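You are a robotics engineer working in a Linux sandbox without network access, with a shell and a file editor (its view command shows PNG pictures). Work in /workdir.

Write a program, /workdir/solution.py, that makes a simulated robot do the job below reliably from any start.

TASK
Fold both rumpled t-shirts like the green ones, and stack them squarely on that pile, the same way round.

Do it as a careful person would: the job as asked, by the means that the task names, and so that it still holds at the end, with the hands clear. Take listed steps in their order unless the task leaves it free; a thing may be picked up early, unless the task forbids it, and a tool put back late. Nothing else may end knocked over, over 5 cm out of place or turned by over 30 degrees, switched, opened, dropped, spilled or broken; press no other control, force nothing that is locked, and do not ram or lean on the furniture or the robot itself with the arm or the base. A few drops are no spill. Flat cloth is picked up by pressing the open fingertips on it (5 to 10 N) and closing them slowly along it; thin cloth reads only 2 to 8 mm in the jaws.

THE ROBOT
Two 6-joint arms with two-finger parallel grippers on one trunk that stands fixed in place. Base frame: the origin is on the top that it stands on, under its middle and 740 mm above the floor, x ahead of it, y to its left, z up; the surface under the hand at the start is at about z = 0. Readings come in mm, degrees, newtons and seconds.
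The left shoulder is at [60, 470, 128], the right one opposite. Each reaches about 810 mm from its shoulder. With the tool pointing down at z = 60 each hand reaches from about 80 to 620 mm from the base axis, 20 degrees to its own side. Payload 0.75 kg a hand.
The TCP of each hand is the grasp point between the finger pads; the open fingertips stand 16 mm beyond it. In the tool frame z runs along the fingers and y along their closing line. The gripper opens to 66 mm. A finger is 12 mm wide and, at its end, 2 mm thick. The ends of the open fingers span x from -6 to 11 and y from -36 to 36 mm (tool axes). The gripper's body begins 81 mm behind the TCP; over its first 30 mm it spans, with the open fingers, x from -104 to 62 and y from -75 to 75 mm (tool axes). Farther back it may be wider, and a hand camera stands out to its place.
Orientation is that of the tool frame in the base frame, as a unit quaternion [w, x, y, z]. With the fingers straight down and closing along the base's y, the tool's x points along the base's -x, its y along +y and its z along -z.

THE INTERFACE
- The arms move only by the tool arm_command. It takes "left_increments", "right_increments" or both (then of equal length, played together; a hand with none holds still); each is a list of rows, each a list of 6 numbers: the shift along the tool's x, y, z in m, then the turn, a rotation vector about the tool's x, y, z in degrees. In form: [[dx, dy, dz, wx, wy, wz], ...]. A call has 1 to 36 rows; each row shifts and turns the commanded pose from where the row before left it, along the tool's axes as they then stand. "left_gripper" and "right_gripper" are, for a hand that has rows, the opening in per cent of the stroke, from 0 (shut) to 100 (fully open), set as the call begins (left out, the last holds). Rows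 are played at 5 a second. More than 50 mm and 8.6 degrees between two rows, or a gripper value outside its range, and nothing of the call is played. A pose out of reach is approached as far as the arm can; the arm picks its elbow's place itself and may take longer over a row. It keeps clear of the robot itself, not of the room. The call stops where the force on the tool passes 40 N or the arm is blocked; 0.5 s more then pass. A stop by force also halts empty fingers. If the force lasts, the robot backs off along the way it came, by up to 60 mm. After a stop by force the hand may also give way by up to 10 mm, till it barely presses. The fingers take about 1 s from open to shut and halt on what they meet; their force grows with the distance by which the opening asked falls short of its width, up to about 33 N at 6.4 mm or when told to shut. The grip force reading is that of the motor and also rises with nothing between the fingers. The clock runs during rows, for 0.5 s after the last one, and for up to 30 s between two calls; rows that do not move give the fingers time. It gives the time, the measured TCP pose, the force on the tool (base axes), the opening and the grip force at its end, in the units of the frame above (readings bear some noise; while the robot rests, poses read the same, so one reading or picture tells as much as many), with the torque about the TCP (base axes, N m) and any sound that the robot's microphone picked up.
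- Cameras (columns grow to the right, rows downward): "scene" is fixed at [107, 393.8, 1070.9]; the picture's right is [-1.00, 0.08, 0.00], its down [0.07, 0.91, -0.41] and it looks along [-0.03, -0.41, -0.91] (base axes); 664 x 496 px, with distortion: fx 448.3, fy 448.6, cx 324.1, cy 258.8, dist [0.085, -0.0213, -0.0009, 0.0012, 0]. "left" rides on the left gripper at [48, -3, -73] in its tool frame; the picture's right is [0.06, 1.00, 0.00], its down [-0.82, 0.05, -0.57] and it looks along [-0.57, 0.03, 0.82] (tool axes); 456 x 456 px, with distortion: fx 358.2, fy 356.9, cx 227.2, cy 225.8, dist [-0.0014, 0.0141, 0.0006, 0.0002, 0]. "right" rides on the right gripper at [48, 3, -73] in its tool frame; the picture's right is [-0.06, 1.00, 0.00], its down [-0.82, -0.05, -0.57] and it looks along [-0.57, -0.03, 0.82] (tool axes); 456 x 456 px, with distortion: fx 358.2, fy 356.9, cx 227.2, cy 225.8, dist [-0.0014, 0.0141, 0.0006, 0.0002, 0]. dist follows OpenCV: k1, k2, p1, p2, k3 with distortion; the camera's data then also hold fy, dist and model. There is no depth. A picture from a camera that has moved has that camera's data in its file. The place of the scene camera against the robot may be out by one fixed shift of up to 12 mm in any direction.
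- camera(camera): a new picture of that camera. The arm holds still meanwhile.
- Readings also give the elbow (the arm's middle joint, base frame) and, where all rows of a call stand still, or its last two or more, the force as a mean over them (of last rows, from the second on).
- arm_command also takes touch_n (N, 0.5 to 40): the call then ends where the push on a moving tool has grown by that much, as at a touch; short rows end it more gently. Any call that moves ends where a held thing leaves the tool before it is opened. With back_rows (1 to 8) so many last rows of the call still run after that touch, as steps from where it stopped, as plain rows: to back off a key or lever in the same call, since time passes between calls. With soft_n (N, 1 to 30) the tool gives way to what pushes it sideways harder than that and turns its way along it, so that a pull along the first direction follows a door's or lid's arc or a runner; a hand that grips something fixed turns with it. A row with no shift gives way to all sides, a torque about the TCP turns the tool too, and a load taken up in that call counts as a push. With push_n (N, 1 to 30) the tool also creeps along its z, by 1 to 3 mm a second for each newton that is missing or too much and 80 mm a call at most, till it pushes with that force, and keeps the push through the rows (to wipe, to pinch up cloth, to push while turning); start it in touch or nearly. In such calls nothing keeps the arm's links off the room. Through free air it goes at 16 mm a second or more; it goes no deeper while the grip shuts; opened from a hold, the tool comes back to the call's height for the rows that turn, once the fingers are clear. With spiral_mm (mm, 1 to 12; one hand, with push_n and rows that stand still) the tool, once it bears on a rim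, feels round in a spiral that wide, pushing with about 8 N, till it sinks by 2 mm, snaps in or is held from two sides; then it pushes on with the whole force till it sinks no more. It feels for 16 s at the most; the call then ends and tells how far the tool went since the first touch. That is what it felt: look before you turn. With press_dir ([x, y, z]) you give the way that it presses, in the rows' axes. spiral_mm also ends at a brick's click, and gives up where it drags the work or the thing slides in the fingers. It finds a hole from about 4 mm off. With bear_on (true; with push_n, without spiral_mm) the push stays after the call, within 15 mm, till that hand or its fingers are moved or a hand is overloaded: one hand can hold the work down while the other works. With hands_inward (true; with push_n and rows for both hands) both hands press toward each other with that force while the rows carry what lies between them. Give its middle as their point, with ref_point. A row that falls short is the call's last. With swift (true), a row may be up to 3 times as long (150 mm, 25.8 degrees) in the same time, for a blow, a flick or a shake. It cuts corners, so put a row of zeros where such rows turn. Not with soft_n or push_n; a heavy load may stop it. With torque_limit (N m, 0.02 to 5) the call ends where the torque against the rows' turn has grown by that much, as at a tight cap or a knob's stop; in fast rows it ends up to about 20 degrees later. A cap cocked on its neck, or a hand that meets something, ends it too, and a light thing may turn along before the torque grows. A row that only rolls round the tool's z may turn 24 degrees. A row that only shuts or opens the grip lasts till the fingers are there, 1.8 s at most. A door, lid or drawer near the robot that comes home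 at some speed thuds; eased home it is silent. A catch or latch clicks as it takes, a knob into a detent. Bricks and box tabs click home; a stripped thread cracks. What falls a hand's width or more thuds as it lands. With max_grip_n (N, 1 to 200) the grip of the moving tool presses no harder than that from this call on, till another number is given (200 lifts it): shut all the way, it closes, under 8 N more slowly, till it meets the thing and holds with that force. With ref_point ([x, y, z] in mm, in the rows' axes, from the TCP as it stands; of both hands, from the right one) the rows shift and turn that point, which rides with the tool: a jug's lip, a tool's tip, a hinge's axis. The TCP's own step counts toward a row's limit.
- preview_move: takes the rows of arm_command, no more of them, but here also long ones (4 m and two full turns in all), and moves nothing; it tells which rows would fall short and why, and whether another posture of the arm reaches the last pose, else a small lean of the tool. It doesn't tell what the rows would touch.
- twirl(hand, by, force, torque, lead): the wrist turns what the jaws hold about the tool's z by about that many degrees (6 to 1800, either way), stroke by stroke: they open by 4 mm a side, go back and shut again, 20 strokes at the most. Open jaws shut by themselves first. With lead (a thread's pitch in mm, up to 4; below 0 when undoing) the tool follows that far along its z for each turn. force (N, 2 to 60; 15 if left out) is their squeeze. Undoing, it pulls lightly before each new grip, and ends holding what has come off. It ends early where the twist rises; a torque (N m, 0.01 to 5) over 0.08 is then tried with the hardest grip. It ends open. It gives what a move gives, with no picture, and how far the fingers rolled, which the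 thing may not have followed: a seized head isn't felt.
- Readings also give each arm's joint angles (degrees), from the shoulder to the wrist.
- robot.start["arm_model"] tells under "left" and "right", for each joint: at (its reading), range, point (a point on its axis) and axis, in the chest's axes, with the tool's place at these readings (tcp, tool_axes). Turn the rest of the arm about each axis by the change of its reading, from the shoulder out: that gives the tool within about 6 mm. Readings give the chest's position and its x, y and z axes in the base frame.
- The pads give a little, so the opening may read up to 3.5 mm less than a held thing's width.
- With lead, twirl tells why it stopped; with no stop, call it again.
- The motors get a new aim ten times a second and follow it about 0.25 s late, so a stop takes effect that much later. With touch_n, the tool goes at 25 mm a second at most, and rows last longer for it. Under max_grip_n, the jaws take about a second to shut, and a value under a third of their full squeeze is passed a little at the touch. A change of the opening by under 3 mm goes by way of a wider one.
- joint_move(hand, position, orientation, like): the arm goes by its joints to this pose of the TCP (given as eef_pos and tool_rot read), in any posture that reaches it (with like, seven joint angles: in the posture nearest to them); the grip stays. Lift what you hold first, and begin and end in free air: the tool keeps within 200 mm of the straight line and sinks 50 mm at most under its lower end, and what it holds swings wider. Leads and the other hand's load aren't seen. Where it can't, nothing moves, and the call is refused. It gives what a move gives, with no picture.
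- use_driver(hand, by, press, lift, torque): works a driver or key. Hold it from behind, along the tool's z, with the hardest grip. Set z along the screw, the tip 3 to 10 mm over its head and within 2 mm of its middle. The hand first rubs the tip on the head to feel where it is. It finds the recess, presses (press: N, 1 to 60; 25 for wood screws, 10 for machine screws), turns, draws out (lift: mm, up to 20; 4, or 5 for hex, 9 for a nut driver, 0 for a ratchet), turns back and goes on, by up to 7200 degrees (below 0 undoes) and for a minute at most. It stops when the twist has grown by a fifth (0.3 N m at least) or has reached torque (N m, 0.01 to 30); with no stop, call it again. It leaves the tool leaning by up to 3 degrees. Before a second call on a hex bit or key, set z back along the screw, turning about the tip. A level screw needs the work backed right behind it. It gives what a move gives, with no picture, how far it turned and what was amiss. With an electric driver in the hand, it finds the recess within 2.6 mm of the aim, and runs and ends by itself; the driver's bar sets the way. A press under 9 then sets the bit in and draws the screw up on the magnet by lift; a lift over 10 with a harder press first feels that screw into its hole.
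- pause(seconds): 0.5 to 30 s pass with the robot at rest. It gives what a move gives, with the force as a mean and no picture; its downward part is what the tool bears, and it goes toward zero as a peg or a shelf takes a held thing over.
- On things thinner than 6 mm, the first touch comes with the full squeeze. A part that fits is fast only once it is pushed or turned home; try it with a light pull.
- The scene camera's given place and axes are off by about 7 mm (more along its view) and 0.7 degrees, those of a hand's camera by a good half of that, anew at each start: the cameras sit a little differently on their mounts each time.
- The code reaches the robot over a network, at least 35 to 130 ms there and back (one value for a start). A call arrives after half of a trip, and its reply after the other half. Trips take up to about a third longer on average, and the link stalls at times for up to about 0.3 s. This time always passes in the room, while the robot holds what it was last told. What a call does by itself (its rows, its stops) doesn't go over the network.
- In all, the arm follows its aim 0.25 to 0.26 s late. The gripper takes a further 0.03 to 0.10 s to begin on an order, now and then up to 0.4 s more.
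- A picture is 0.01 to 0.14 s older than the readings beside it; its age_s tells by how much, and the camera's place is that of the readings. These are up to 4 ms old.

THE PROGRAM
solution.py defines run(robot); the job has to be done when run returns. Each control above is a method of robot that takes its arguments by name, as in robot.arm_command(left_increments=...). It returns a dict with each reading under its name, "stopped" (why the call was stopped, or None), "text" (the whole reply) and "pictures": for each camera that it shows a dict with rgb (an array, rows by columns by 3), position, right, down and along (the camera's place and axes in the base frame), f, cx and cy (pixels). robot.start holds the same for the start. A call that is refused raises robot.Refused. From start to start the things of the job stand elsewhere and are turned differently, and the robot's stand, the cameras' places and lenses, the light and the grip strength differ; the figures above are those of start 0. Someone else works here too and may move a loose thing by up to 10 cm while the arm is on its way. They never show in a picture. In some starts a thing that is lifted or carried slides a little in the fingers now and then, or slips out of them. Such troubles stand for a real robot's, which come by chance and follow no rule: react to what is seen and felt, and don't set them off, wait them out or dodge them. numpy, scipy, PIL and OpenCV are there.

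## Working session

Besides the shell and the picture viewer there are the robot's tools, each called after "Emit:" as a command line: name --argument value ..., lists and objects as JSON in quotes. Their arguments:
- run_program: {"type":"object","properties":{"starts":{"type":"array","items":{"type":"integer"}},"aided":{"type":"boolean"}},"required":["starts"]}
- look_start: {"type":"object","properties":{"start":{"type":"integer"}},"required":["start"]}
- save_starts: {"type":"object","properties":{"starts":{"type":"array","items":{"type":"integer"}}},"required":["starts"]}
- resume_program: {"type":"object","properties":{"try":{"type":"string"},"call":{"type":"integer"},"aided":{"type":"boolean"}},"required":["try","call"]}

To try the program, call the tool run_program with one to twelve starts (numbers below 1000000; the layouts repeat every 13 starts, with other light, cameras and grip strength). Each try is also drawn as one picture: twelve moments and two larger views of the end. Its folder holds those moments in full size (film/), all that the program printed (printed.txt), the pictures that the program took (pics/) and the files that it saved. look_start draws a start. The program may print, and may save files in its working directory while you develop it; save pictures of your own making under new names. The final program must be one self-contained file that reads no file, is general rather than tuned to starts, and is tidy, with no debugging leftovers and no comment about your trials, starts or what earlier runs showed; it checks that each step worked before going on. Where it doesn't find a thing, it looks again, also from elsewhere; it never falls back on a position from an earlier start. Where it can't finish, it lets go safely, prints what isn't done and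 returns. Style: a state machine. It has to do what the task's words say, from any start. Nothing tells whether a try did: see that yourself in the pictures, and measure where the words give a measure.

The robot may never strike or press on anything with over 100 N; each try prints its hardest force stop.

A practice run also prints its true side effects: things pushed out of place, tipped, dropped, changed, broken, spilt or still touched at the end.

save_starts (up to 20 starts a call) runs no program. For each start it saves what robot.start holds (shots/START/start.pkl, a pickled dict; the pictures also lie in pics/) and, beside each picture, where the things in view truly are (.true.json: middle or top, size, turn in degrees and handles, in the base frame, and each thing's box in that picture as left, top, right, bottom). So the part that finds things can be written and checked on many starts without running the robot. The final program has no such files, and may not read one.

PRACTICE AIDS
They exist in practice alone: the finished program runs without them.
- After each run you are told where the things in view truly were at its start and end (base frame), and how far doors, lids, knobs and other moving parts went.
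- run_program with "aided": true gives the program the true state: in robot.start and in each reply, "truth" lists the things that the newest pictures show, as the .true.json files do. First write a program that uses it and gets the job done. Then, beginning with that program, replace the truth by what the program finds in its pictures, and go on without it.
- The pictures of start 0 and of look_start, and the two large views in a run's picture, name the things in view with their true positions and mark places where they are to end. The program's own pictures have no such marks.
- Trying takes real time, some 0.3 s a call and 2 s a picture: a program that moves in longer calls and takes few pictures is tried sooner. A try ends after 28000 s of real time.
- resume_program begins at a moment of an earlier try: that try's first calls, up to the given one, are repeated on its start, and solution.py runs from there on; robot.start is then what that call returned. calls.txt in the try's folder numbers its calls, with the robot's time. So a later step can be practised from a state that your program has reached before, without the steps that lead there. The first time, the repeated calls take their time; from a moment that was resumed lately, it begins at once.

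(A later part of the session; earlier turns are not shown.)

```bash
cd /workdir; cat src/c_vision.py; cat tools/mk.sh; cat src/dbg.py; cat tools/ed.py
```

```text
# ---------------------------------------------------------------- the cameras
# Pictures are laid onto a map of the table: rows run along x, columns along y.

CELL = 2.0
MAP_CORNER = np.array([-260.0, -720.0])
MAP_XY = MAP_CORNER + CELL * np.moveaxis(np.mgrid[:440, :670], 0, -1)
PRINT_HUE, PILE_HUE = -53.0, -130.0
GREEN = 0.3 * towards(PILE_HUE)


def cell_of(xy):
    return np.clip(np.round((np.asarray(xy) - MAP_CORNER) / CELL).astype(int), 0, np.array(MAP_XY.shape[:2]) - 1)


def read_map(values, xy):
    cells = cell_of(xy)
    return values[cells[..., 0], cells[..., 1]]


def disc(radius):
    size = 2 * int(round(radius / CELL)) + 1
    return cv2.getStructuringElement(cv2.MORPH_ELLIPSE, (size, size))


def morph(mask, operation, radius):
    return cv2.morphologyEx(mask.astype(np.uint8), operation, disc(radius)) > 0


def area(mask):
    return float(mask.sum()) * CELL ** 2


def blobs(mask, least_area):
    """The connected parts of a map, largest first."""
    _, labels, stats, _ = cv2.connectedComponentsWithStats(mask.astype(np.uint8))
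    order = 1 + np.argsort(-stats[1:, cv2.CC_STAT_AREA])
    return [labels == k for k in order if stats[k, cv2.CC_STAT_AREA] * CELL ** 2 >= least_area]


def outline(mask):
    contours, _ = cv2.findContours(mask.astype(np.uint8), cv2.RETR_EXTERNAL, cv2.CHAIN_APPROX_NONE)
    if not contours:
        raise Setback("there is no cloth where it should be")
    return MAP_CORNER + CELL * max(contours, key=cv2.contourArea)[:, 0, ::-1]


def deepest(mask):
    """The place that lies farthest inside a map's cloth."""
    return MAP_XY.reshape(-1, 2)[np.argmax(ndimage.distance_transform_edt(mask))]


class View:
    """A picture, with its colours told against the grey of the table."""

    def __init__(self, picture, shift=0.0):
        self.picture = picture
        self.position = np.array(picture["position"], float) + shift
        self.axes = np.array([picture["right"], picture["down"], picture["along"]], float)
        self.focal = np.array([picture["f"], picture.get("fy", picture["f"])])
        self.centre = np.array([picture["cx"], picture["cy"]])
        self.rgb = cv2.GaussianBlur(np.asarray(picture["rgb"], np.float32), (0, 0), 0.7)
        logs = np.log(self.rgb + 4)
        self.chroma = logs[..., [0, 2]] - logs[..., [1]]
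        self.light = self.rgb.max(axis=2)
        plain = (np.linalg.norm(self.chroma, axis=2) < 0.22) & (self.light > 60)
        if plain.sum() > 500:
            plain &= self.light >= np.percentile(self.light[plain], 60)
            self.chroma -= np.median(self.chroma[plain], axis=0)
            self.light /= np.median(self.light[plain])
        else:
            self.light /= np.percentile(self.light, 95)

    def pixels(self, points):
        x, y, z = np.moveaxis((points - self.position) @ self.axes.T, -1, 0)
        x, y = x / np.maximum(z, 1e-3), y / np.maximum(z, 1e-3)
        k1, k2, p1, p2, k3 = self.picture.get("dist", np.zeros(5))
        x, y = np.clip(x, -1.3, 1.3), np.clip(y, -1.1, 1.1)
        r2 = x * x + y * y
        gain = 1 + r2 * (k1 + r2 * (k2 + r2 * k3))
        bent = np.stack([x * gain + 2 * p1 * x * y + p2 * (r2 + 2 * x * x),
                         y * gain + 2 * p2 * x * y + p1 * (r2 + 2 * y * y)], axis=-1)
        return bent * self.focal + self.centre

    def mapped(self, image, z):
        uv = self.pixels(np.dstack([MAP_XY, np.full(MAP_XY.shape[:2], z)])).astype(np.float32)
        return cv2.remap(np.asarray(image, np.float32), uv[..., 0], uv[..., 1], cv2.INTER_LINEAR)

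    def coloured(self, hue, least, spread=22.0):
        along, aside = self.chroma @ towards(hue), np.abs(self.chroma @ towards(hue + 90))
        return (along > least) & (aside < along * np.tan(np.radians(spread))) & (self.light > 0.17)

    def print_centre(self, colour, z):
        """The middle of the round print on cloth of this colour, from as much of its rim as shows; or None."""
        printed = ndimage.binary_fill_holes(self.sight(colour, z).printed)
        if area(printed) < 2500:
            return None
        rim = outline(printed)
        rim = rim[read_map(morph(self.mapped(self.cloth(colour), z) > 0.5, cv2.MORPH_DILATE, 10), rim)]
        start = np.r_[MAP_XY[printed].mean(axis=0), np.sqrt(area(printed) / np.pi)]
        return optimize.least_squares(lambda v: np.r_[np.linalg.norm(rim - v[:2], axis=1) - v[2], 0.1 * (v - start)],
                                      start, loss="soft_l1").x[:2]

    def cloth(self, colour):
        return self.coloured(heading(colour), 0.45 * norm(colour))

    def sight(self, colour, z):
        """Maps, at the height z, of the cloth of this colour, of its print, and of what is surely not that cloth."""
        orange = self.coloured(PRINT_HUE, 0.5, 12.0)
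        cloth = self.cloth(colour)
        free = ~cloth & (self.light > 0.4)
        cloth, orange, free = np.moveaxis(self.mapped(np.dstack([cloth, orange, free]), z) > 0.5, -1, 0)
        parts = blobs(morph(cloth, cv2.MORPH_OPEN, 2), 300)
        parts = [part for part in parts if morph(part, cv2.MORPH_ERODE, 6).any()]
        cloth = np.any(parts, axis=0) if parts else np.zeros_like(cloth)
        near = morph(cloth, cv2.MORPH_DILATE, 14)
        printed = np.zeros_like(cloth)
        for spot in blobs(orange, 40):
            if (spot & near).any():
                printed |= spot
        cloth |= morph(cloth | printed, cv2.MORPH_CLOSE, 14) & morph(printed, cv2.MORPH_DILATE, 30)
        return Sight(ndimage.binary_fill_holes(cloth), printed, free)


class Sight:
    """Where a shirt shows on the map of the table."""

    def __init__(self, cloth, printed, free):
        self.cloth, self.printed, self.free = cloth, printed, free & ~cloth
        self.signed = self.cloth.astype(np.float32) - self.free
        self.face_up = area(printed) > 500

    def main_part(self):
        cloth = (blobs(self.cloth, 0) or [self.cloth])[0]
        return Sight(cloth, self.printed & cloth, self.free)

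    def hidden_share(self, ignored=False):
        """How much of the outline may be the edge of something in the way."""
        if area(self.cloth) < 3000:
            return 1.0
        unknown = morph(~(self.cloth | self.free | ignored), cv2.MORPH_OPEN, 8)
        return float(np.mean(read_map(morph(unknown, cv2.MORPH_DILATE, 6), outline(self.cloth))))

    def has_moved_since(self, before):
        near = morph(before.cloth, cv2.MORPH_DILATE, 60)
        return area(morph(self.cloth & before.free & near, cv2.MORPH_OPEN, 6)) > 1200

    def patched(self, where, other, shift):
        """This sight, with one part of it taken from another that lies off by the shift."""
        def patch(name):
            return np.where(where, ndimage.shift(getattr(other, name), -shift / CELL, order=0), getattr(self, name))
        return Sight(patch("cloth"), patch("printed"), patch("free"))


def mount_error(arms, hand, picture):
    """Where the hand's camera truly sits against its given place (tool axes), from the open fingertips that it sees."""
    view, axes = View(picture), arms.axes(hand)
    half = arms.opening(hand) / 2 + 0.2
    corners = arms.tips(hand) + np.array([[6.0, -half, 0.0], [6.0, half, 0.0]]) @ axes.T
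    seen = []
    for (u, v), inward in zip(view.pixels(corners).astype(int) - 45, (1, -1)):
        window = view.light[v:v + 91, u:u + 91]
        dark, bright = np.percentile(window, [5, 70])
        rows, columns = np.nonzero(blobs(window < dark + 0.3 * (bright - dark), 0)[0])
        best = np.argmax(0.6 * inward * columns - rows)
        seen.append([u + columns[best], v + rows[best]])

    def misfit(error):
        return np.r_[(view.pixels(corners - axes @ error) - seen).ravel() / 2.0, error / 3.0]

    return optimize.least_squares(misfit, np.zeros(3)).x


def match(near, far, spot, guess, leeway, radius=40.0):
    """The shift that takes the sight from afar onto the one from near by, round a spot of the near one.

    Also gives the share of that neighbourhood in which the two then agree.
    """
    size, slack = int(2 * radius / CELL), 30
    row, column = (np.asarray(spot) - MAP_CORNER) / CELL
    centre = (np.asarray(spot) - guess - MAP_CORNER) / CELL
    wide = cv2.getRectSubPix(far.signed, (2 * (size + slack) + 1,) * 2, (float(centre[1]), float(centre[0])))
    steps = CELL * np.moveaxis(np.mgrid[-slack:slack + 1, -slack:slack + 1], 0, -1)
    weight = np.exp(-0.5 * ((CELL * np.mgrid[-size:size + 1, -size:size + 1]) ** 2).sum(0) / radius ** 2)
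    results = []
    for turn in (-6.0, -3.0, 0.0, 3.0, 6.0):
        warp = cv2.getRotationMatrix2D((float(column), float(row)), turn, 1.0)
        warp[:, 2] += [size - column, size - row]
        patch = (cv2.warpAffine(near.signed, warp, weight.shape) * weight).astype(np.float32)
        agree = cv2.matchTemplate(wide, patch, cv2.TM_CCORR) / max(np.abs(patch).sum(), 1.0)
        score = agree - 0.01 * (steps ** 2).sum(-1) / leeway ** 2 - 0.0002 * turn ** 2
        best = np.unravel_index(np.argmax(score), score.shape)
        results.append((score[best], guess - steps[best], (1 + agree[best]) / 2))
    return max(results, key=lambda r: r[0])[1:]


class Eyes:
    """Takes pictures, and learns how far each arm's readings lie from the scene camera's map."""

    def __init__(self, robot, arms):
        self.robot, self.arms = robot, arms
        self.mount = {h: mount_error(arms, h, robot.start["pictures"][h]) for h in HANDS}
        self.offsets = []
        scene = View(robot.start["pictures"]["scene"])
        self.scene_camera = scene.position
        self.off_scene = morph(scene.mapped(np.ones_like(scene.light), 0.0) < 0.5, cv2.MORPH_DILATE, 10)

    def view(self, camera):
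        picture = self.robot.camera(camera=camera)["pictures"][camera]
        return View(picture, self.arms.axes(camera) @ self.mount[camera] if camera in HANDS else 0.0)

    def offset(self, hand, xy):
        """What to add to a place on the map to get this arm there, and how unsure that is."""
        def likeness(a, b):
            near = np.exp(-0.5 * norm(a[1] - b[1]) ** 2 / 500.0 ** 2)
            return near * (15.0 ** 2 + (a[0] == b[0]) * 10.0 ** 2)

        query = (hand, np.asarray(xy[:2], float))
        if not self.offsets:
            return np.zeros(2), np.sqrt(likeness(query, query))
        among = np.array([[likeness(a, b) for b in self.offsets] for a in self.offsets])
        toward = np.array([likeness(query, a) for a in self.offsets])
        weights = np.linalg.solve(among + np.diag([a[3] ** 2 for a in self.offsets]), toward)
        return weights @ [a[2] for a in self.offsets], np.sqrt(likeness(query, query) - weights @ toward)

    def for_arm(self, hand, xy):
        return np.asarray(xy[:2], float) + self.offset(hand, xy)[0]

    def for_map(self, hand, xy):
        return np.asarray(xy[:2], float) - self.offset(hand, xy)[0]

    def on_map(self, xy):
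        """Where a place that is given from the robot's base lies on the map."""
        return np.mean([self.for_map(h, xy) for h in HANDS], axis=0)

    def learn(self, hand, xy, offset, doubt):
        self.offsets.append((hand, np.array(xy[:2], float), np.array(offset, float), doubt))


def find_colours(view):
    """The colours of the rumpled shirts: large, strongly coloured patches that are not the green pile."""
    strong = (np.linalg.norm(view.chroma, axis=2) > 0.3) & (view.light > 0.4)
    strong &= ~view.coloured(PILE_HUE, 0.1) & ~view.coloured(PRINT_HUE, 0.1, 15.0)
    chroma = view.mapped(view.chroma, 20.0)
    patches = blobs(morph(view.mapped(strong, 20.0) > 0.5, cv2.MORPH_OPEN, 8), 3000)
    colours = []
    for patch in patches:
        colour = np.median(chroma[patch], axis=0)
        if all(abs(wrap(heading(colour) - heading(c))) > 25 for c in colours):
            colours.append(colour)
    return colours


def corners_of(sight, size=30.0):
    """Tips of the outline that point into free table: (place, inward direction, share of cloth round it)."""
    if not sight.cloth.any():
        return []
    kernel = disc(size).astype(np.float32) / disc(size).sum()
    line = outline(sight.cloth)
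    share = 1 - read_map(cv2.filter2D(sight.free.astype(np.float32), -1, kernel), line)
    share = ndimage.gaussian_filter1d(share, 1.5, mode="wrap")
    points = MAP_XY[sight.cloth]
    found = []
    for k in np.nonzero((share == ndimage.minimum_filter1d(share, 21, mode="wrap")) & (share < 0.45))[0]:
        round_it = points[np.linalg.norm(points - line[k], axis=1) < 1.3 * size]
        found.append((line[k], unit(round_it.mean(axis=0) - line[k]), float(share[k])))
    return found

cd /workdir; cat src/a_head.py src/b_arms.py src/c_vision.py src/d_shape.py src/dbg.py src/e_hands.py src/f_job.py > solution.py; echo "$1" >> solution.py; echo 'run=guard(run)' >> solution.py

import os, time, pickle, json
START = int(os.getcwd().split('start')[-1].split('_')[0]) if 'start' in os.getcwd() else -1
_T0 = time.time()
def log(*a):
    with open('log.txt', 'a') as f:
        print(f'[{time.time()-_T0:5.0f}]', *[np.round(x, 1).tolist() if isinstance(x, np.ndarray) else (round(float(x), 2) if isinstance(x, (float, np.floating)) else x) for x in a], file=f)
class Spy:
    def __init__(s, r):
        s._r = r; s.start = r.start; s.Refused = r.Refused; s.n = 0; s.truth = r.start.get('truth'); s.last = r.start
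        os.makedirs('rec', exist_ok=True)
        pickle.dump(r.start, open('rec/000_start.pkl', 'wb'))
    def th(s, name):
        for t in s.truth or []:
            if t['name'].startswith(name): return t
    def __getattr__(s, name):
        def f(**kw):
            r = getattr(s._r, name)(**kw); s.n += 1; s.last = {**s.last, **r}
            if r.get('truth'): s.truth = r['truth']
            if name == 'camera':
                pickle.dump(s.last, open(f"rec/{s.n:03d}_{kw['camera']}.pkl", 'wb'))
                log(f"   #{s.n} pic {kw['camera']}")
            else:
                o = {k: v for k, v in kw.items() if 'incr' not in k}
                for h in HANDS:
                    if h + '_increments' in kw:
                        log(f"   #{s.n} t={r['clock']:.1f} {h[0]} n={len(kw[h+'_increments'])} p={r[h+'_eef_pos']} F={r[h+'_contact_force']} o={r[h+'_opening']} ff={r[h+'_finger_force']}", ' '.join(f'{k}={v if not isinstance(v,float) else round(v)}' for k, v in o.items()), ('STOP ' + r['stopped'][:110]) if r['stopped'] else '')
                ex = [l for l in r['text'].split('\n') if not l.startswith(('left_', 'right_', 'chest', 'clock', 'left joints', 'right joints', 'stopped'))]
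                if ex: log('      text:', ' | '.join(ex)[:300])
            return r
        return f
def guard(f):
    def g(robot):
        import traceback
        try: f(robot)
        except Exception: log('CRASH', traceback.format_exc()); print('CRASH', traceback.format_exc()[-200:])
    return g

P = {}
RESUME = None
class _Pk(pickle.Pickler):
    def persistent_id(s, o):
        if isinstance(o, Spy): return 'robot'
        if isinstance(o, type) and globals().get(o.__name__) is o and o.__name__ != 'Rotation': return o.__name__
def dump(job, state):
    import gzip
    with gzip.open(f'rec/state_{job.robot.n:03d}.gz', 'wb', 1) as f: _Pk(f, 4).dump((job, state.__name__, job.robot.n))
def restore(robot, path):
    import gzip
    class U(pickle.Unpickler):
        def persistent_load(s, k): return robot if k == 'robot' else globals()[k]
    job, name, robot.n = U(gzip.open(path, 'rb')).load()
    robot.last = {**job.arms.reading, **robot.last}
    return job, getattr(job, P.get('state', name))
def peek(job, *cams):
    for c in cams or ('scene', 'left', 'right'): job.eyes.robot.camera(camera=c)
_move = Arms.move
def _logged(s, ways, **k):
    c = s.clearance_on({h: np.atleast_2d(w).astype(float) for h, w in ways.items()}, k.get('swing', False))
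    if c < 0: log('   TIGHT', c)
    r = _move(s, ways, **k)
    with open('lags.txt', 'a') as f:
        for h in ways: print(json.dumps([s.robot.n, h, s.sent[h].round(2).tolist(), s.measured(h).round(2).tolist(), list(s.reading[h + '_joint angles']), 'push_n' in k]), file=f)
    return r
Arms.move = _logged
def sub(path, a, b):
    path='/workdir/src/'+path; s=open(path).read(); assert s.count(a)==1,(path,a,s.count(a)); open(path,'w').write(s.replace(a,b))
def between(path, a, b, new):
    path='/workdir/src/'+path; s=open(path).read(); i=s.index(a); j=s.index(b,i) if b else len(s); open(path,'w').write(s[:i]+new+s[j:])
```

```bash
cd /workdir; cat src/d_shape.py
```

```text
# ---------------------------------------------------------------- the shape of a t-shirt
# The pattern has x from the hem to the neck and y to the side, in mm.

HEM, ARMPIT, CUFF_LOW, CUFF_TOP = (0, 144), (232, 144), (226, 188), (306, 230)
SHOULDER, NECK, NAPE, CHEST = (349, 126), (385, 50), (373, 0), (268, 0)
PRINT_RADIUS = 40.0
HALF_PATTERN = np.array([HEM, ARMPIT, CUFF_LOW, CUFF_TOP, SHOULDER, NECK], float)
PATTERN = np.vstack([HALF_PATTERN, NAPE, HALF_PATTERN[::-1] * [1, -1]])
COARSE = 3


def both_sides(point):
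    return np.array([point, point], float) * [[1, 1], [1, -1]]


def evenly(polygon, step):
    closed = np.vstack([polygon, polygon[:1]])
    along = np.r_[0, np.cumsum(np.linalg.norm(np.diff(closed, axis=0), axis=1))]
    at = np.linspace(0, along[-1], int(along[-1] / step), endpoint=False)
    return np.c_[np.interp(at, along, closed[:, 0]), np.interp(at, along, closed[:, 1])]


def filled(polygons, shape=MAP_XY.shape[:2], corner=MAP_CORNER, cell=CELL):
    mask = np.zeros(shape, np.uint8)
    for polygon in polygons:
        cv2.fillPoly(mask, [np.round((polygon - corner)[:, ::-1] / cell * 16).astype(np.int32)], 1, shift=4)
    return mask > 0


class Lie:
    """How a shirt lies: the pattern, doubled over along one line.

    The values are the line's middle and heading on the table, the same in the pattern,
    and the share of its extent that the cloth keeps on either side of the line and along it.
    """

    RIM = evenly(PATTERN, 12.0)

    def __init__(self, values, score=0.0):
        self.values, self.score = np.array(values, float), score

    def from_line(self, points):
        return turned(np.asarray(points) - self.values[3:5], -self.values[5])

    def on_table(self, local):
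        depth = np.abs(local[..., 1]) * np.where(local[..., 1] > 0, *self.values[6:8])
        kept = 1 - (1 - self.values[8]) * np.exp(-depth / 200)
        return self.values[:2] + turned(np.stack([local[..., 0] * kept, depth], axis=-1), self.values[2])

    def place(self, points):
        return self.on_table(self.from_line(points))

    def parts(self):
        local = self.from_line(self.RIM)
        return [self.on_table(local[side]) for side in (local[:, 1] > 0, local[:, 1] <= 0) if side.sum() > 2]


def climb(score, values, steps):
    """Raises the score by changing one value at a time."""
    best = score(values)
    for scale in (1.0, 0.5, 0.25):
        for _ in range(6):
            before = best
            for step in np.vstack([np.diag(steps), -np.diag(steps)]) * scale:
                trial = score(values + step)
                if trial > best:
                    values, best = values + step, trial
            if best < before + 0.001:
                break
    return values, best


def find_lies(sight):
    """The ways of lying that explain the outline and the print best, the best first."""
    line = outline(sight.cloth)
    low, high = cell_of(line.min(axis=0) - 160), cell_of(line.max(axis=0) + 160)
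    window = (slice(low[0], high[0], COARSE), slice(low[1], high[1], COARSE))
    cloth = sight.cloth[window]
    # Tips of cloth and notches between them tell the most.
    share = ndimage.gaussian_filter(cloth.astype(float), 25 / (COARSE * CELL))
    gain = np.where(cloth, 1 + 12 * (1 - share) ** 3, -(0.8 + 12 * share ** 3) * np.where(sight.free[window], 1, 0.3))
    gain /= gain[cloth].sum()
    printed = MAP_XY[sight.printed][::8]
    usual = np.array([0.93, 0.93, 0.88])

    def score(values):
        lie = Lie(values)
        total = gain[filled(lie.parts(), cloth.shape, MAP_XY[low[0], low[1]], COARSE * CELL)].sum()
        if len(printed):
            beyond = np.linalg.norm(printed - lie.place(CHEST), axis=1) - PRINT_RADIUS
            total -= min(0.2, np.mean(np.maximum(beyond, 0) ** 2) / 110.0 ** 2)
        return total - 0.5 * np.sum((values[6:] - usual) ** 2) - 2 * np.sum(np.maximum(values[6:] - 1, 0))

    hull = cv2.approxPolyDP(cv2.convexHull(line.astype(np.float32)), 20, True)[:, 0]
    guesses = []
    for a, b in sorted(zip(hull, np.roll(hull, -1, axis=0)), key=lambda edge: -norm(edge[1] - edge[0]))[:2]:
        for angle in range(0, 181, 10):
            local = turned(Lie.RIM, -angle)
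            options = []
            for level in np.arange(local[:, 1].min() + 3, local[:, 1].max() + 10, 20.0):
                cut = local[np.abs(local[:, 1] - level) < 16, 0]
                middle = turned([(cut.min() + cut.max()) / 2, level], angle)
                options.append(np.r_[(a + b) / 2, heading(b - a), middle, angle, usual])
            guesses.append(max(options, key=score))
    steps = [14, 14, 4, 14, 14, 5, 0.07, 0.07, 0.05]
    lies = [Lie(*climb(score, values, steps)) for values in sorted(guesses, key=score, reverse=True)[:24]]
    return sorted(lies, key=lambda lie: -lie.score)


class Frame:
    """Axes on the table."""

    def __init__(self, origin, angle):
        self.origin, self.angle = np.asarray(origin, float), wrap(angle)
        self.ahead, self.aside = towards(angle), towards(angle + 90)

    def place(self, points):
        return self.origin + turned(points, self.angle)

    def local(self, points):
        return turned(np.asarray(points) - self.origin, -self.angle)


def fit_open(sight):
    """The frame in which the pattern lies best on the cloth, and the share by which the two overlap."""
    cloth = sight.cloth
    beyond = CELL * (ndimage.distance_transform_edt(~cloth) - ndimage.distance_transform_edt(cloth))
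    weights = np.where(np.abs(Lie.RIM[:, 1]) > HEM[1] + 5, 0.3, 1.0)

    def misfit(values):
        cells = (Frame(values[:2], values[2]).place(Lie.RIM * values[3:]) - MAP_CORNER) / CELL
        return np.r_[weights * ndimage.map_coordinates(beyond, cells.T, order=1, mode="nearest"), 100 * (values[3:] - 1)]

    fits = []
    for angle in range(0, 360, 45):
        start = np.r_[MAP_XY[cloth].mean(axis=0) - 0.52 * NECK[0] * towards(angle), angle, 1, 1]
        values = optimize.least_squares(misfit, start, loss="soft_l1", f_scale=8, x_scale=[1, 1, 0.3, 0.005, 0.005],
                                        bounds=([-np.inf] * 3 + [0.85, 0.85], [np.inf] * 3 + [1.1, 1.1])).x
        frame = Frame(values[:2], values[2])
        pattern = filled([frame.place(PATTERN)])
        fits.append((frame, area(pattern & cloth) / area(pattern | cloth)))
    return max(fits, key=lambda fit: fit[1])


def side_frame(sight, frame, side):
    """The frame of an open shirt, made exact by the seam on one side and the hem next to it."""
    def edge(middle, size):
        line = frame.local(outline(sight.cloth))
        part = line[np.all(np.abs(line - middle) < size, axis=1)]
        if len(part) < 10:
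            raise Setback("the shirt does not lie where it was spread")
        return part

    along_seam = (115, side * 200), (85, 140)
    frame = Frame(frame.origin, frame.angle + np.degrees(np.polyfit(*edge(*along_seam).T, 1)[0]))
    seam = np.median(edge(*along_seam)[:, 1])
    hem = np.median(edge((-20, seam - side * 45), (100, 30))[:, 0])
    return Frame(frame.place((hem, seam - side * HEM[1])), frame.angle)


class Block:
    """The rectangle that a folded shirt fills, with its collar toward about the given heading.

    Bounds tells how far the cloth goes each way at the most; the collar itself does not count as sticking out.
    """

    def __init__(self, mask, angle):
        line = outline(mask)

        def beyond(values):
            return np.max(np.abs(Frame(values[:2], values[2]).local(line)) - values[3:] / 2, axis=1)

        angle += wrap(cv2.minAreaRect(line.astype(np.float32))[2] - angle, 90.0)
        start = np.r_[MAP_XY[mask].mean(axis=0), angle, np.ptp(turned(line, -angle), axis=0) - 10]
        values = optimize.least_squares(beyond, start, loss="soft_l1", f_scale=3).x
        self.frame = Frame(values[:2], values[2])
        self.size = values[3:] + CELL
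        local = self.frame.local(line)
        self.bounds = np.array([local.min(axis=0), local.max(axis=0)])
        self.sticks_out = float(beyond(values)[(local[:, 0] <= 0) | (np.abs(local[:, 1]) > NECK[1] + 25)].max(initial=0))
        self.full = area(mask & filled([self.corners()])) / np.prod(self.size)

    def corners(self):
        return self.frame.place(np.array([[1, 1], [-1, 1], [-1, -1], [1, -1]]) * self.size / 2)


def reach(points, axis, at, sign=1):
    """How far the points go along one axis, toward this sign, where they cross the given value on the other."""
    if not len(points):
        raise Setback("there is no cloth where it should be")
    off = np.abs(points[:, 1 - axis] - at)
    return sign * float(np.max(sign * points[off < off.min() + 4, axis]))


def roundness(points):
    """The width of a patch of points as a share of its length."""
    least, most = np.linalg.eigvalsh(np.cov(points.T))
    return np.sqrt(least / most)


class Pile:
    """The folded green shirts and what has been laid on them, as the hand next to them sees them from above.

    Block is the outline of the green ones in that view; offsets takes a place in it to each arm's readings.
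    Layers holds the colour and outline of the green ones and of each shirt on them.
    """

    SHIRT_HEIGHT, PRESSED_HEIGHT = 25.0, 19.0

    def __init__(self, hand, block, offset, green_top):
        self.hand, self.block, self.green_top = hand, block, green_top
        self.offsets = dict.fromkeys(HANDS, offset)
        self.layers = [(GREEN, block)]

    @property
    def top(self):
        return self.green_top + self.SHIRT_HEIGHT * (len(self.layers) - 1)

    @property
    def pressed_top(self):
        return self.green_top + self.PRESSED_HEIGHT * (len(self.layers) - 1)

    @property
    def top_colour(self):
        return self.layers[-1][0]

    def corners(self):
        return self.block.corners() + self.offsets[self.hand]

    def distance(self, points):
        local = self.block.frame.local(points[:, :2] - self.offsets[self.hand])
        beyond = np.c_[np.abs(local) - self.block.size / 2, points[:, 2] - self.top - 10]
        return np.linalg.norm(np.maximum(beyond, 0), axis=1)

    def is_as_left(self, top_block):
        return np.abs(top_block.corners() - self.layers[-1][1].corners()).max() < 11

    def is_covered(self, top_block, view):
        green = view.sight(GREEN, self.green_top - 12).cloth
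        return area(green & ~morph(filled([top_block.corners()]), cv2.MORPH_DILATE, 26)) < 400

    def follow(self, top_block, view):
        """Takes the whole pile to have moved as its top shirt has, if that has its old shape and still covers the green."""
        before, frame = self.layers[-1][1], self.block.frame
        if not self.is_as_left(top_block) and norm(top_block.size - before.size) < 15 and self.is_covered(top_block, view):
            self.layers[-1] = self.top_colour, top_block
            self.block.frame = Frame(top_block.frame.place(before.frame.local(frame.origin)),
                                     frame.angle + top_block.frame.angle - before.frame.angle)
```

```bash
cd /workdir; cat src/e_hands.py
```

```text
# ---------------------------------------------------------------- handling cloth

TRAVEL_HEIGHT = 125.0
PINCH_GAP, PINCH_PUSH = 34.0, 6.0


class Grip:
    """Where the open jaws come down, and the heading along which they close.

    With slant, the finger toward that heading stands higher. With follow at 1, that finger keeps its place as they close.
    """

    def __init__(self, centre, closing, gap=PINCH_GAP, slant=0.0, follow=0.0):
        self.centre, self.closing, self.gap, self.slant = np.asarray(centre, float), closing, gap, slant
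        ahead, self.raised = gap / 2 * towards(slant)
        self.shift = follow * ahead * towards(closing)
        self.held = self.centre + ahead * towards(closing)


def edge_grip(edge, inward, bite, gap=PINCH_GAP, slant=0.0, follow=0.0):
    """A grip with one finger outside an edge and the other that far inside it."""
    return Grip(edge + (bite - gap / 2 * towards(slant)[0]) * inward, heading(inward), gap, slant, follow)


def arc(start, end, shares, rises):
    """Way points that turn held cloth over like a page: at each share of the way, so far above the straight line."""
    return [start + (end - start) * share + [0, 0, rise, 0, 0, 0] for share, rise in zip(shares, rises)]


class Hands:
    """Looks for cloth, pinches it up, carries it and lets it go. Places are on the map unless they are poses."""

    def __init__(self, robot):
        self.arms = Arms(robot)
        self.eyes = Eyes(robot, self.arms)
        self.offset = {h: np.zeros(2) for h in HANDS}
        self.floor = {h: 0.0 for h in HANDS}
        self.tried = []

    # -------- looking

    def rest(self, hand, watched, choice=0):
        """A pose beside the work in which the arm does not hide the watched places from the scene camera."""
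        arms, camera = self.arms, self.eyes.scene_camera
        rays = np.c_[watched, np.zeros(len(watched))] - camera
        rays /= np.linalg.norm(rays, axis=1)[:, None]
        ranked = []
        for inward in (0, -20, 25, 50, 70):
            bearing = -SIDE[hand] * inward
            p = pose(arms.shoulder[hand][:2] + 320 * towards(bearing), 260 if inward < 0 else 200, bearing)
            if p[1] < 500:
                balls = arms.balls(hand, p)
                gaps = np.linalg.norm(np.cross((balls[:, :3] - camera)[:, None], rays), axis=2) - balls[:, 3:]
                ranked.append((np.mean(gaps.min(axis=0) < 15) + abs(inward) / 1000, p))
        return sorted(ranked, key=lambda r: r[0])[choice % len(ranked)][1]

    def travel(self, ways, **options):
        """Takes empty hands up from the table and through their way points, one before the other if they would meet."""
        arms = self.arms
        up = {h: arms.at_height(h, max(TRAVEL_HEIGHT, arms.aim[h][2])) for h in ways}
        plans = [{h: [up[h], up[h] if h == late else way[0], *way] for h, way in ways.items()} for late in ways]
        together = {h: [up[h], *way] for h, way in ways.items()}
        if len(ways) == 2 and arms.clearance_on(together, swing=True) < 4:
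            together = max([together, *plans], key=lambda plan: arms.clearance_on(plan, swing=True))
        arms.move(together, swing=True, speed=400, swift=True, **options)

    def park(self, watched, hands=HANDS, choice=0):
        ways = {h: [self.rest(h, watched, choice)] for h in hands}
        ways = {h: way for h, way in ways.items() if norm(way[0] - self.arms.aim[h]) > 1}
        if ways:
            self.travel(ways, wait=1)
            for h in ways:
                log('   resync', h, self.arms.lag(h))
                self.arms.resync(h)

    def view_from(self, hand, *way):
        self.travel({hand: way}, wait=2, jaws={hand: STROKE})
        return self.eyes.view(hand)

    def view_of(self, xy):
        """The view of a place on the table by the nearer hand's camera."""
        arms = self.arms
        hand = arms.nearest_hand(xy)
        bearing, radius = arms.bearing(hand, xy), np.clip(arms.radius(hand, xy) - 110, 220, 450)
        return self.view_from(hand, pose(arms.shoulder[hand][:2] + radius * towards(bearing), 270.0, bearing))

    def scene_views(self, watched):
        for choice in range(4):
            self.park(watched, choice=choice)
            yield self.eyes.view("scene")

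    def hand_views(self):
        for hand, inward in itertools.product(HANDS, (85, 55, 25, 0)):
            yield self.view_of(self.arms.shoulder[hand][:2] + 380 * towards(-SIDE[hand] * inward))

    def look(self, colour, watched, z):
        """The cloth as the scene camera sees it with the arms out of the way; the hands' cameras add what it misses."""
        off_scene = self.eyes.off_scene
        best, hidden = None, 0.9
        for tries, view in enumerate(self.scene_views(watched)):
            sight = view.sight(colour, z).main_part()
            if sight.hidden_share(off_scene) < hidden:
                best, hidden = sight, sight.hidden_share(off_scene)
            log('look', area(sight.cloth), sight.hidden_share(off_scene))
            if hidden < 0.12 + 0.06 * tries:
                break
        if best is None:
            best = max((view.sight(colour, z).main_part() for view in self.hand_views()), key=lambda s: area(s.cloth))
            if area(best.cloth) < 8000:
                raise Setback("a shirt is not to be seen")
            return best
        cut_off = MAP_XY[best.cloth & off_scene]
        if len(cut_off) > 40:
            spot = cut_off.mean(axis=0)
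            near = self.view_of(spot).sight(colour, z)
            shift, agreement = match(near, best, spot, np.zeros(2), 50.0, 130.0)
            log('patched', spot, shift, agreement)
            best = best.patched(off_scene, near, shift).main_part()
        return best

    def locate(self, hand, sight, colour, z):
        """Finds, with the hand's camera, how far its readings lie from the map here."""
        tips = self.arms.tips(hand)[:2]
        guess, doubt = self.eyes.offset(hand, tips)
        offset, agreement = match(self.eyes.view(hand).sight(colour, z), sight, tips, guess, doubt + 6)
        log('match', hand, tips, 'guess', guess, 'got', offset, agreement)
        if agreement > 0.88 and norm(offset - guess) < 3 * doubt + 15:
            self.eyes.learn(hand, tips, offset, 5.0)
            return offset
        return guess

    # -------- taking hold

    def holds(self, hand):
        return self.arms.jaws[hand] == 0 and 0.8 < self.arms.opening(hand) < 25

    def held_at(self, hand):
        return self.arms.tips(hand)[:2] - self.offset[hand]

    def postures(self, grips, care, level=0.0, **limits):
        """The poses for these grips, and their cost."""
        arms = self.arms
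        return arms.best_postures({h: arms.postures(h, self.eyes.for_arm(h, g.centre), level, g.closing, care, g.slant, **limits)
                                   for h, g in grips.items()})

    def press(self, ways, push, **options):
        """A move in which the hands also creep along their fingers till they push with this force."""
        arms = self.arms
        arms.move(ways, push_n=push, **options)
        for h in ways:
            fingers = arms.axes(h)[:, 2]
            crept = np.r_[fingers * (fingers @ (arms.tips(h) - arms.sent[h][:3]) + 1.5), 0, 0, 0]
            arms.sent[h], arms.aim[h] = arms.sent[h] + crept, arms.aim[h] + crept

    def touch_down(self, grips, sight, colour, care=1.0, level=0.0, thickness=4.0, hover=32.0, push=PINCH_PUSH, **limits):
        """Sets the open fingertips on the cloth at each grip, led by the hands' cameras."""
        arms = self.arms
        self.tried += [grip.centre for grip in grips.values()]
        poses, _ = self.postures(grips, care, level, **limits)
        if not poses:
            raise Setback("the hands cannot get at the cloth")
        log('pinch', {h: np.round(p).tolist() for h, p in poses.items()}, arms.clearance(poses))
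        ways = {}
        for h, p in poses.items():
            heights = level + hover + grips[h].raised + np.array([45, 15, 0])
            ways[h] = [pose(p, z, *p[3:]) for z in (max(TRAVEL_HEIGHT, heights[0]), *heights)]
        self.travel(ways, jaws={h: g.gap for h, g in grips.items()})
        if self.eyes.view("scene").sight(colour, level + thickness).has_moved_since(sight):
            raise Missed("the shirt has been moved")
        for h, grip in grips.items():
            self.offset[h] = self.locate(h, sight, colour, level + thickness)
            step = grip.centre - self.held_at(h)
            low = level + max(thickness - grip.raised, grip.raised) + 8
            ways[h] = [arms.shifted(h, step, down) + np.r_[0, 0, 0, arms.lag(h)[3:]] for down in (-5, low - arms.tips(h)[2])]
        arms.move(ways, speed=120)
        misses = {h: g.centre - self.held_at(h) for h, g in grips.items()}
        self.press({h: arms.shifted(h, np.clip(miss, -6, 6)) for h, miss in misses.items()}, push, wait=3 + int(thickness / 4))
        for _ in range(2):
            too_light = {h: arms.aim[h] for h in grips if arms.push(h) < 0.6 * push}
            if too_light:
                self.press(too_light, push, wait=2)
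        for h in grips: log('contact', h, 'miss', grips[h].centre - self.held_at(h), 'z', arms.tips(h)[2] - grips[h].raised, 'F', arms.push(h))
        if P.get('peek'): peek(self, *grips)

    def pinch(self, grips, sight, colour, rock=0.0, **how):
        """Presses the open fingertips on the cloth at each grip and closes them along it."""
        arms = self.arms
        self.touch_down(grips, sight, colour, **how)
        ease = {h: np.clip((arms.push(h) - 14) / 3, -1.5, 3.5) for h in grips}
        closed = {h: arms.shifted(h, g.shift, ease[h], rock * towards(g.closing)) for h, g in grips.items()}
        try:
            arms.move(closed, speed=30, wait=3, jaws=dict.fromkeys(grips, 0.0))
        except Blocked:
            # Cloth that bunches under the fingertips can stop them; a little higher they shut.
            arms.move({h: p + [0, 0, 2, 0, 0, 0] for h, p in closed.items()}, speed=30, wait=4, jaws=dict.fromkeys(grips, 0.0))
        for h in grips:
            self.floor[h] = arms.tips(h)[2]
            log('pinched', h, 'miss', grips[h].held - self.held_at(h), arms.tips(h)[2], arms.opening(h))
        if P.get('peek'): peek(self, *grips)
        if not all(self.holds(h) for h in grips):
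            self.let_go({h: -1.5 * g.shift for h, g in grips.items()}, rise=12.0)
            raise Missed("a hand caught no cloth")

    # -------- carrying and letting go

    def carry(self, ways, holding=None, **options):
        """A move after which the hands must still hold their cloth."""
        self.arms.move(ways, **options)
        for hand in ways if holding is None else holding:
            if not self.holds(hand):
                raise Setback(f"the cloth slipped from the {hand} hand")

    def trace(self, ways, holding=None, **options):
        """Goes through the way points one by one, each time making up for the lag of the soft joints."""
        arms = self.arms
        for points in zip(*ways.values()):
            lags = {h: arms.lag(h) if arms.tips(h)[2] > self.floor[h] + 3 else pose((0, 0), 10, 0) for h in ways}
            self.carry({h: p + lags[h] for h, p in zip(ways, points)}, holding, **options)
            log('   traced', {h: (p - arms.measured(h)).round().astype(int).tolist() for h, p in zip(ways, points)})
            if P.get('peek', 0) > 1: peek(self, 'scene')

    def let_go(self, wipes, gap=22.0, rise=0.0):
        """Opens the jaws and draws each hand off low in its direction, which brushes the pinched edge flat."""
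        arms = self.arms
        ways = {h: [arms.measured(h) + np.r_[share * wipe, (0.3 + 0.7 * share) * rise, 0, 0, 0] for share in (0.5, 1)]
                for h, wipe in wipes.items()}
        arms.move({h: arms.shifted(h, z=0.3 * rise) for h in wipes}, jaws=dict.fromkeys(wipes, gap))
        if any(wipe.any() for wipe in wipes.values()):
            self.trace(ways, [], speed=120)
        arms.move({h: arms.shifted(h, 0.2 * wipe, 75) for h, wipe in wipes.items()})

    def set_down(self, place):
        """Lowers what the hands still hold onto the table near this place, and opens them."""
        arms = self.arms
        holding = [h for h in HANDS if self.holds(h)]
        if any(arms.tips(h)[2] > 50 for h in holding):
            self.park([place], [h for h in HANDS if h not in holding])
            step = place - np.mean([arms.aim[h][:2] for h in holding], axis=0)
            step -= np.clip(step, -60, 60)
            rise = max(0.0, 320 - arms.aim[holding[0]][2]) if norm(step) > 120 else 0.0
            arms.move({h: [arms.shifted(h, 0.1 * step, 0.7 * rise), arms.shifted(h, step, rise),
                           arms.shifted(h, step, 50 - arms.aim[h][2]) * [1, 1, 1, 1, 0.4, 0]] for h in holding})
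        self.let_go({h: np.zeros(2) for h in HANDS}, gap=45.0)
```

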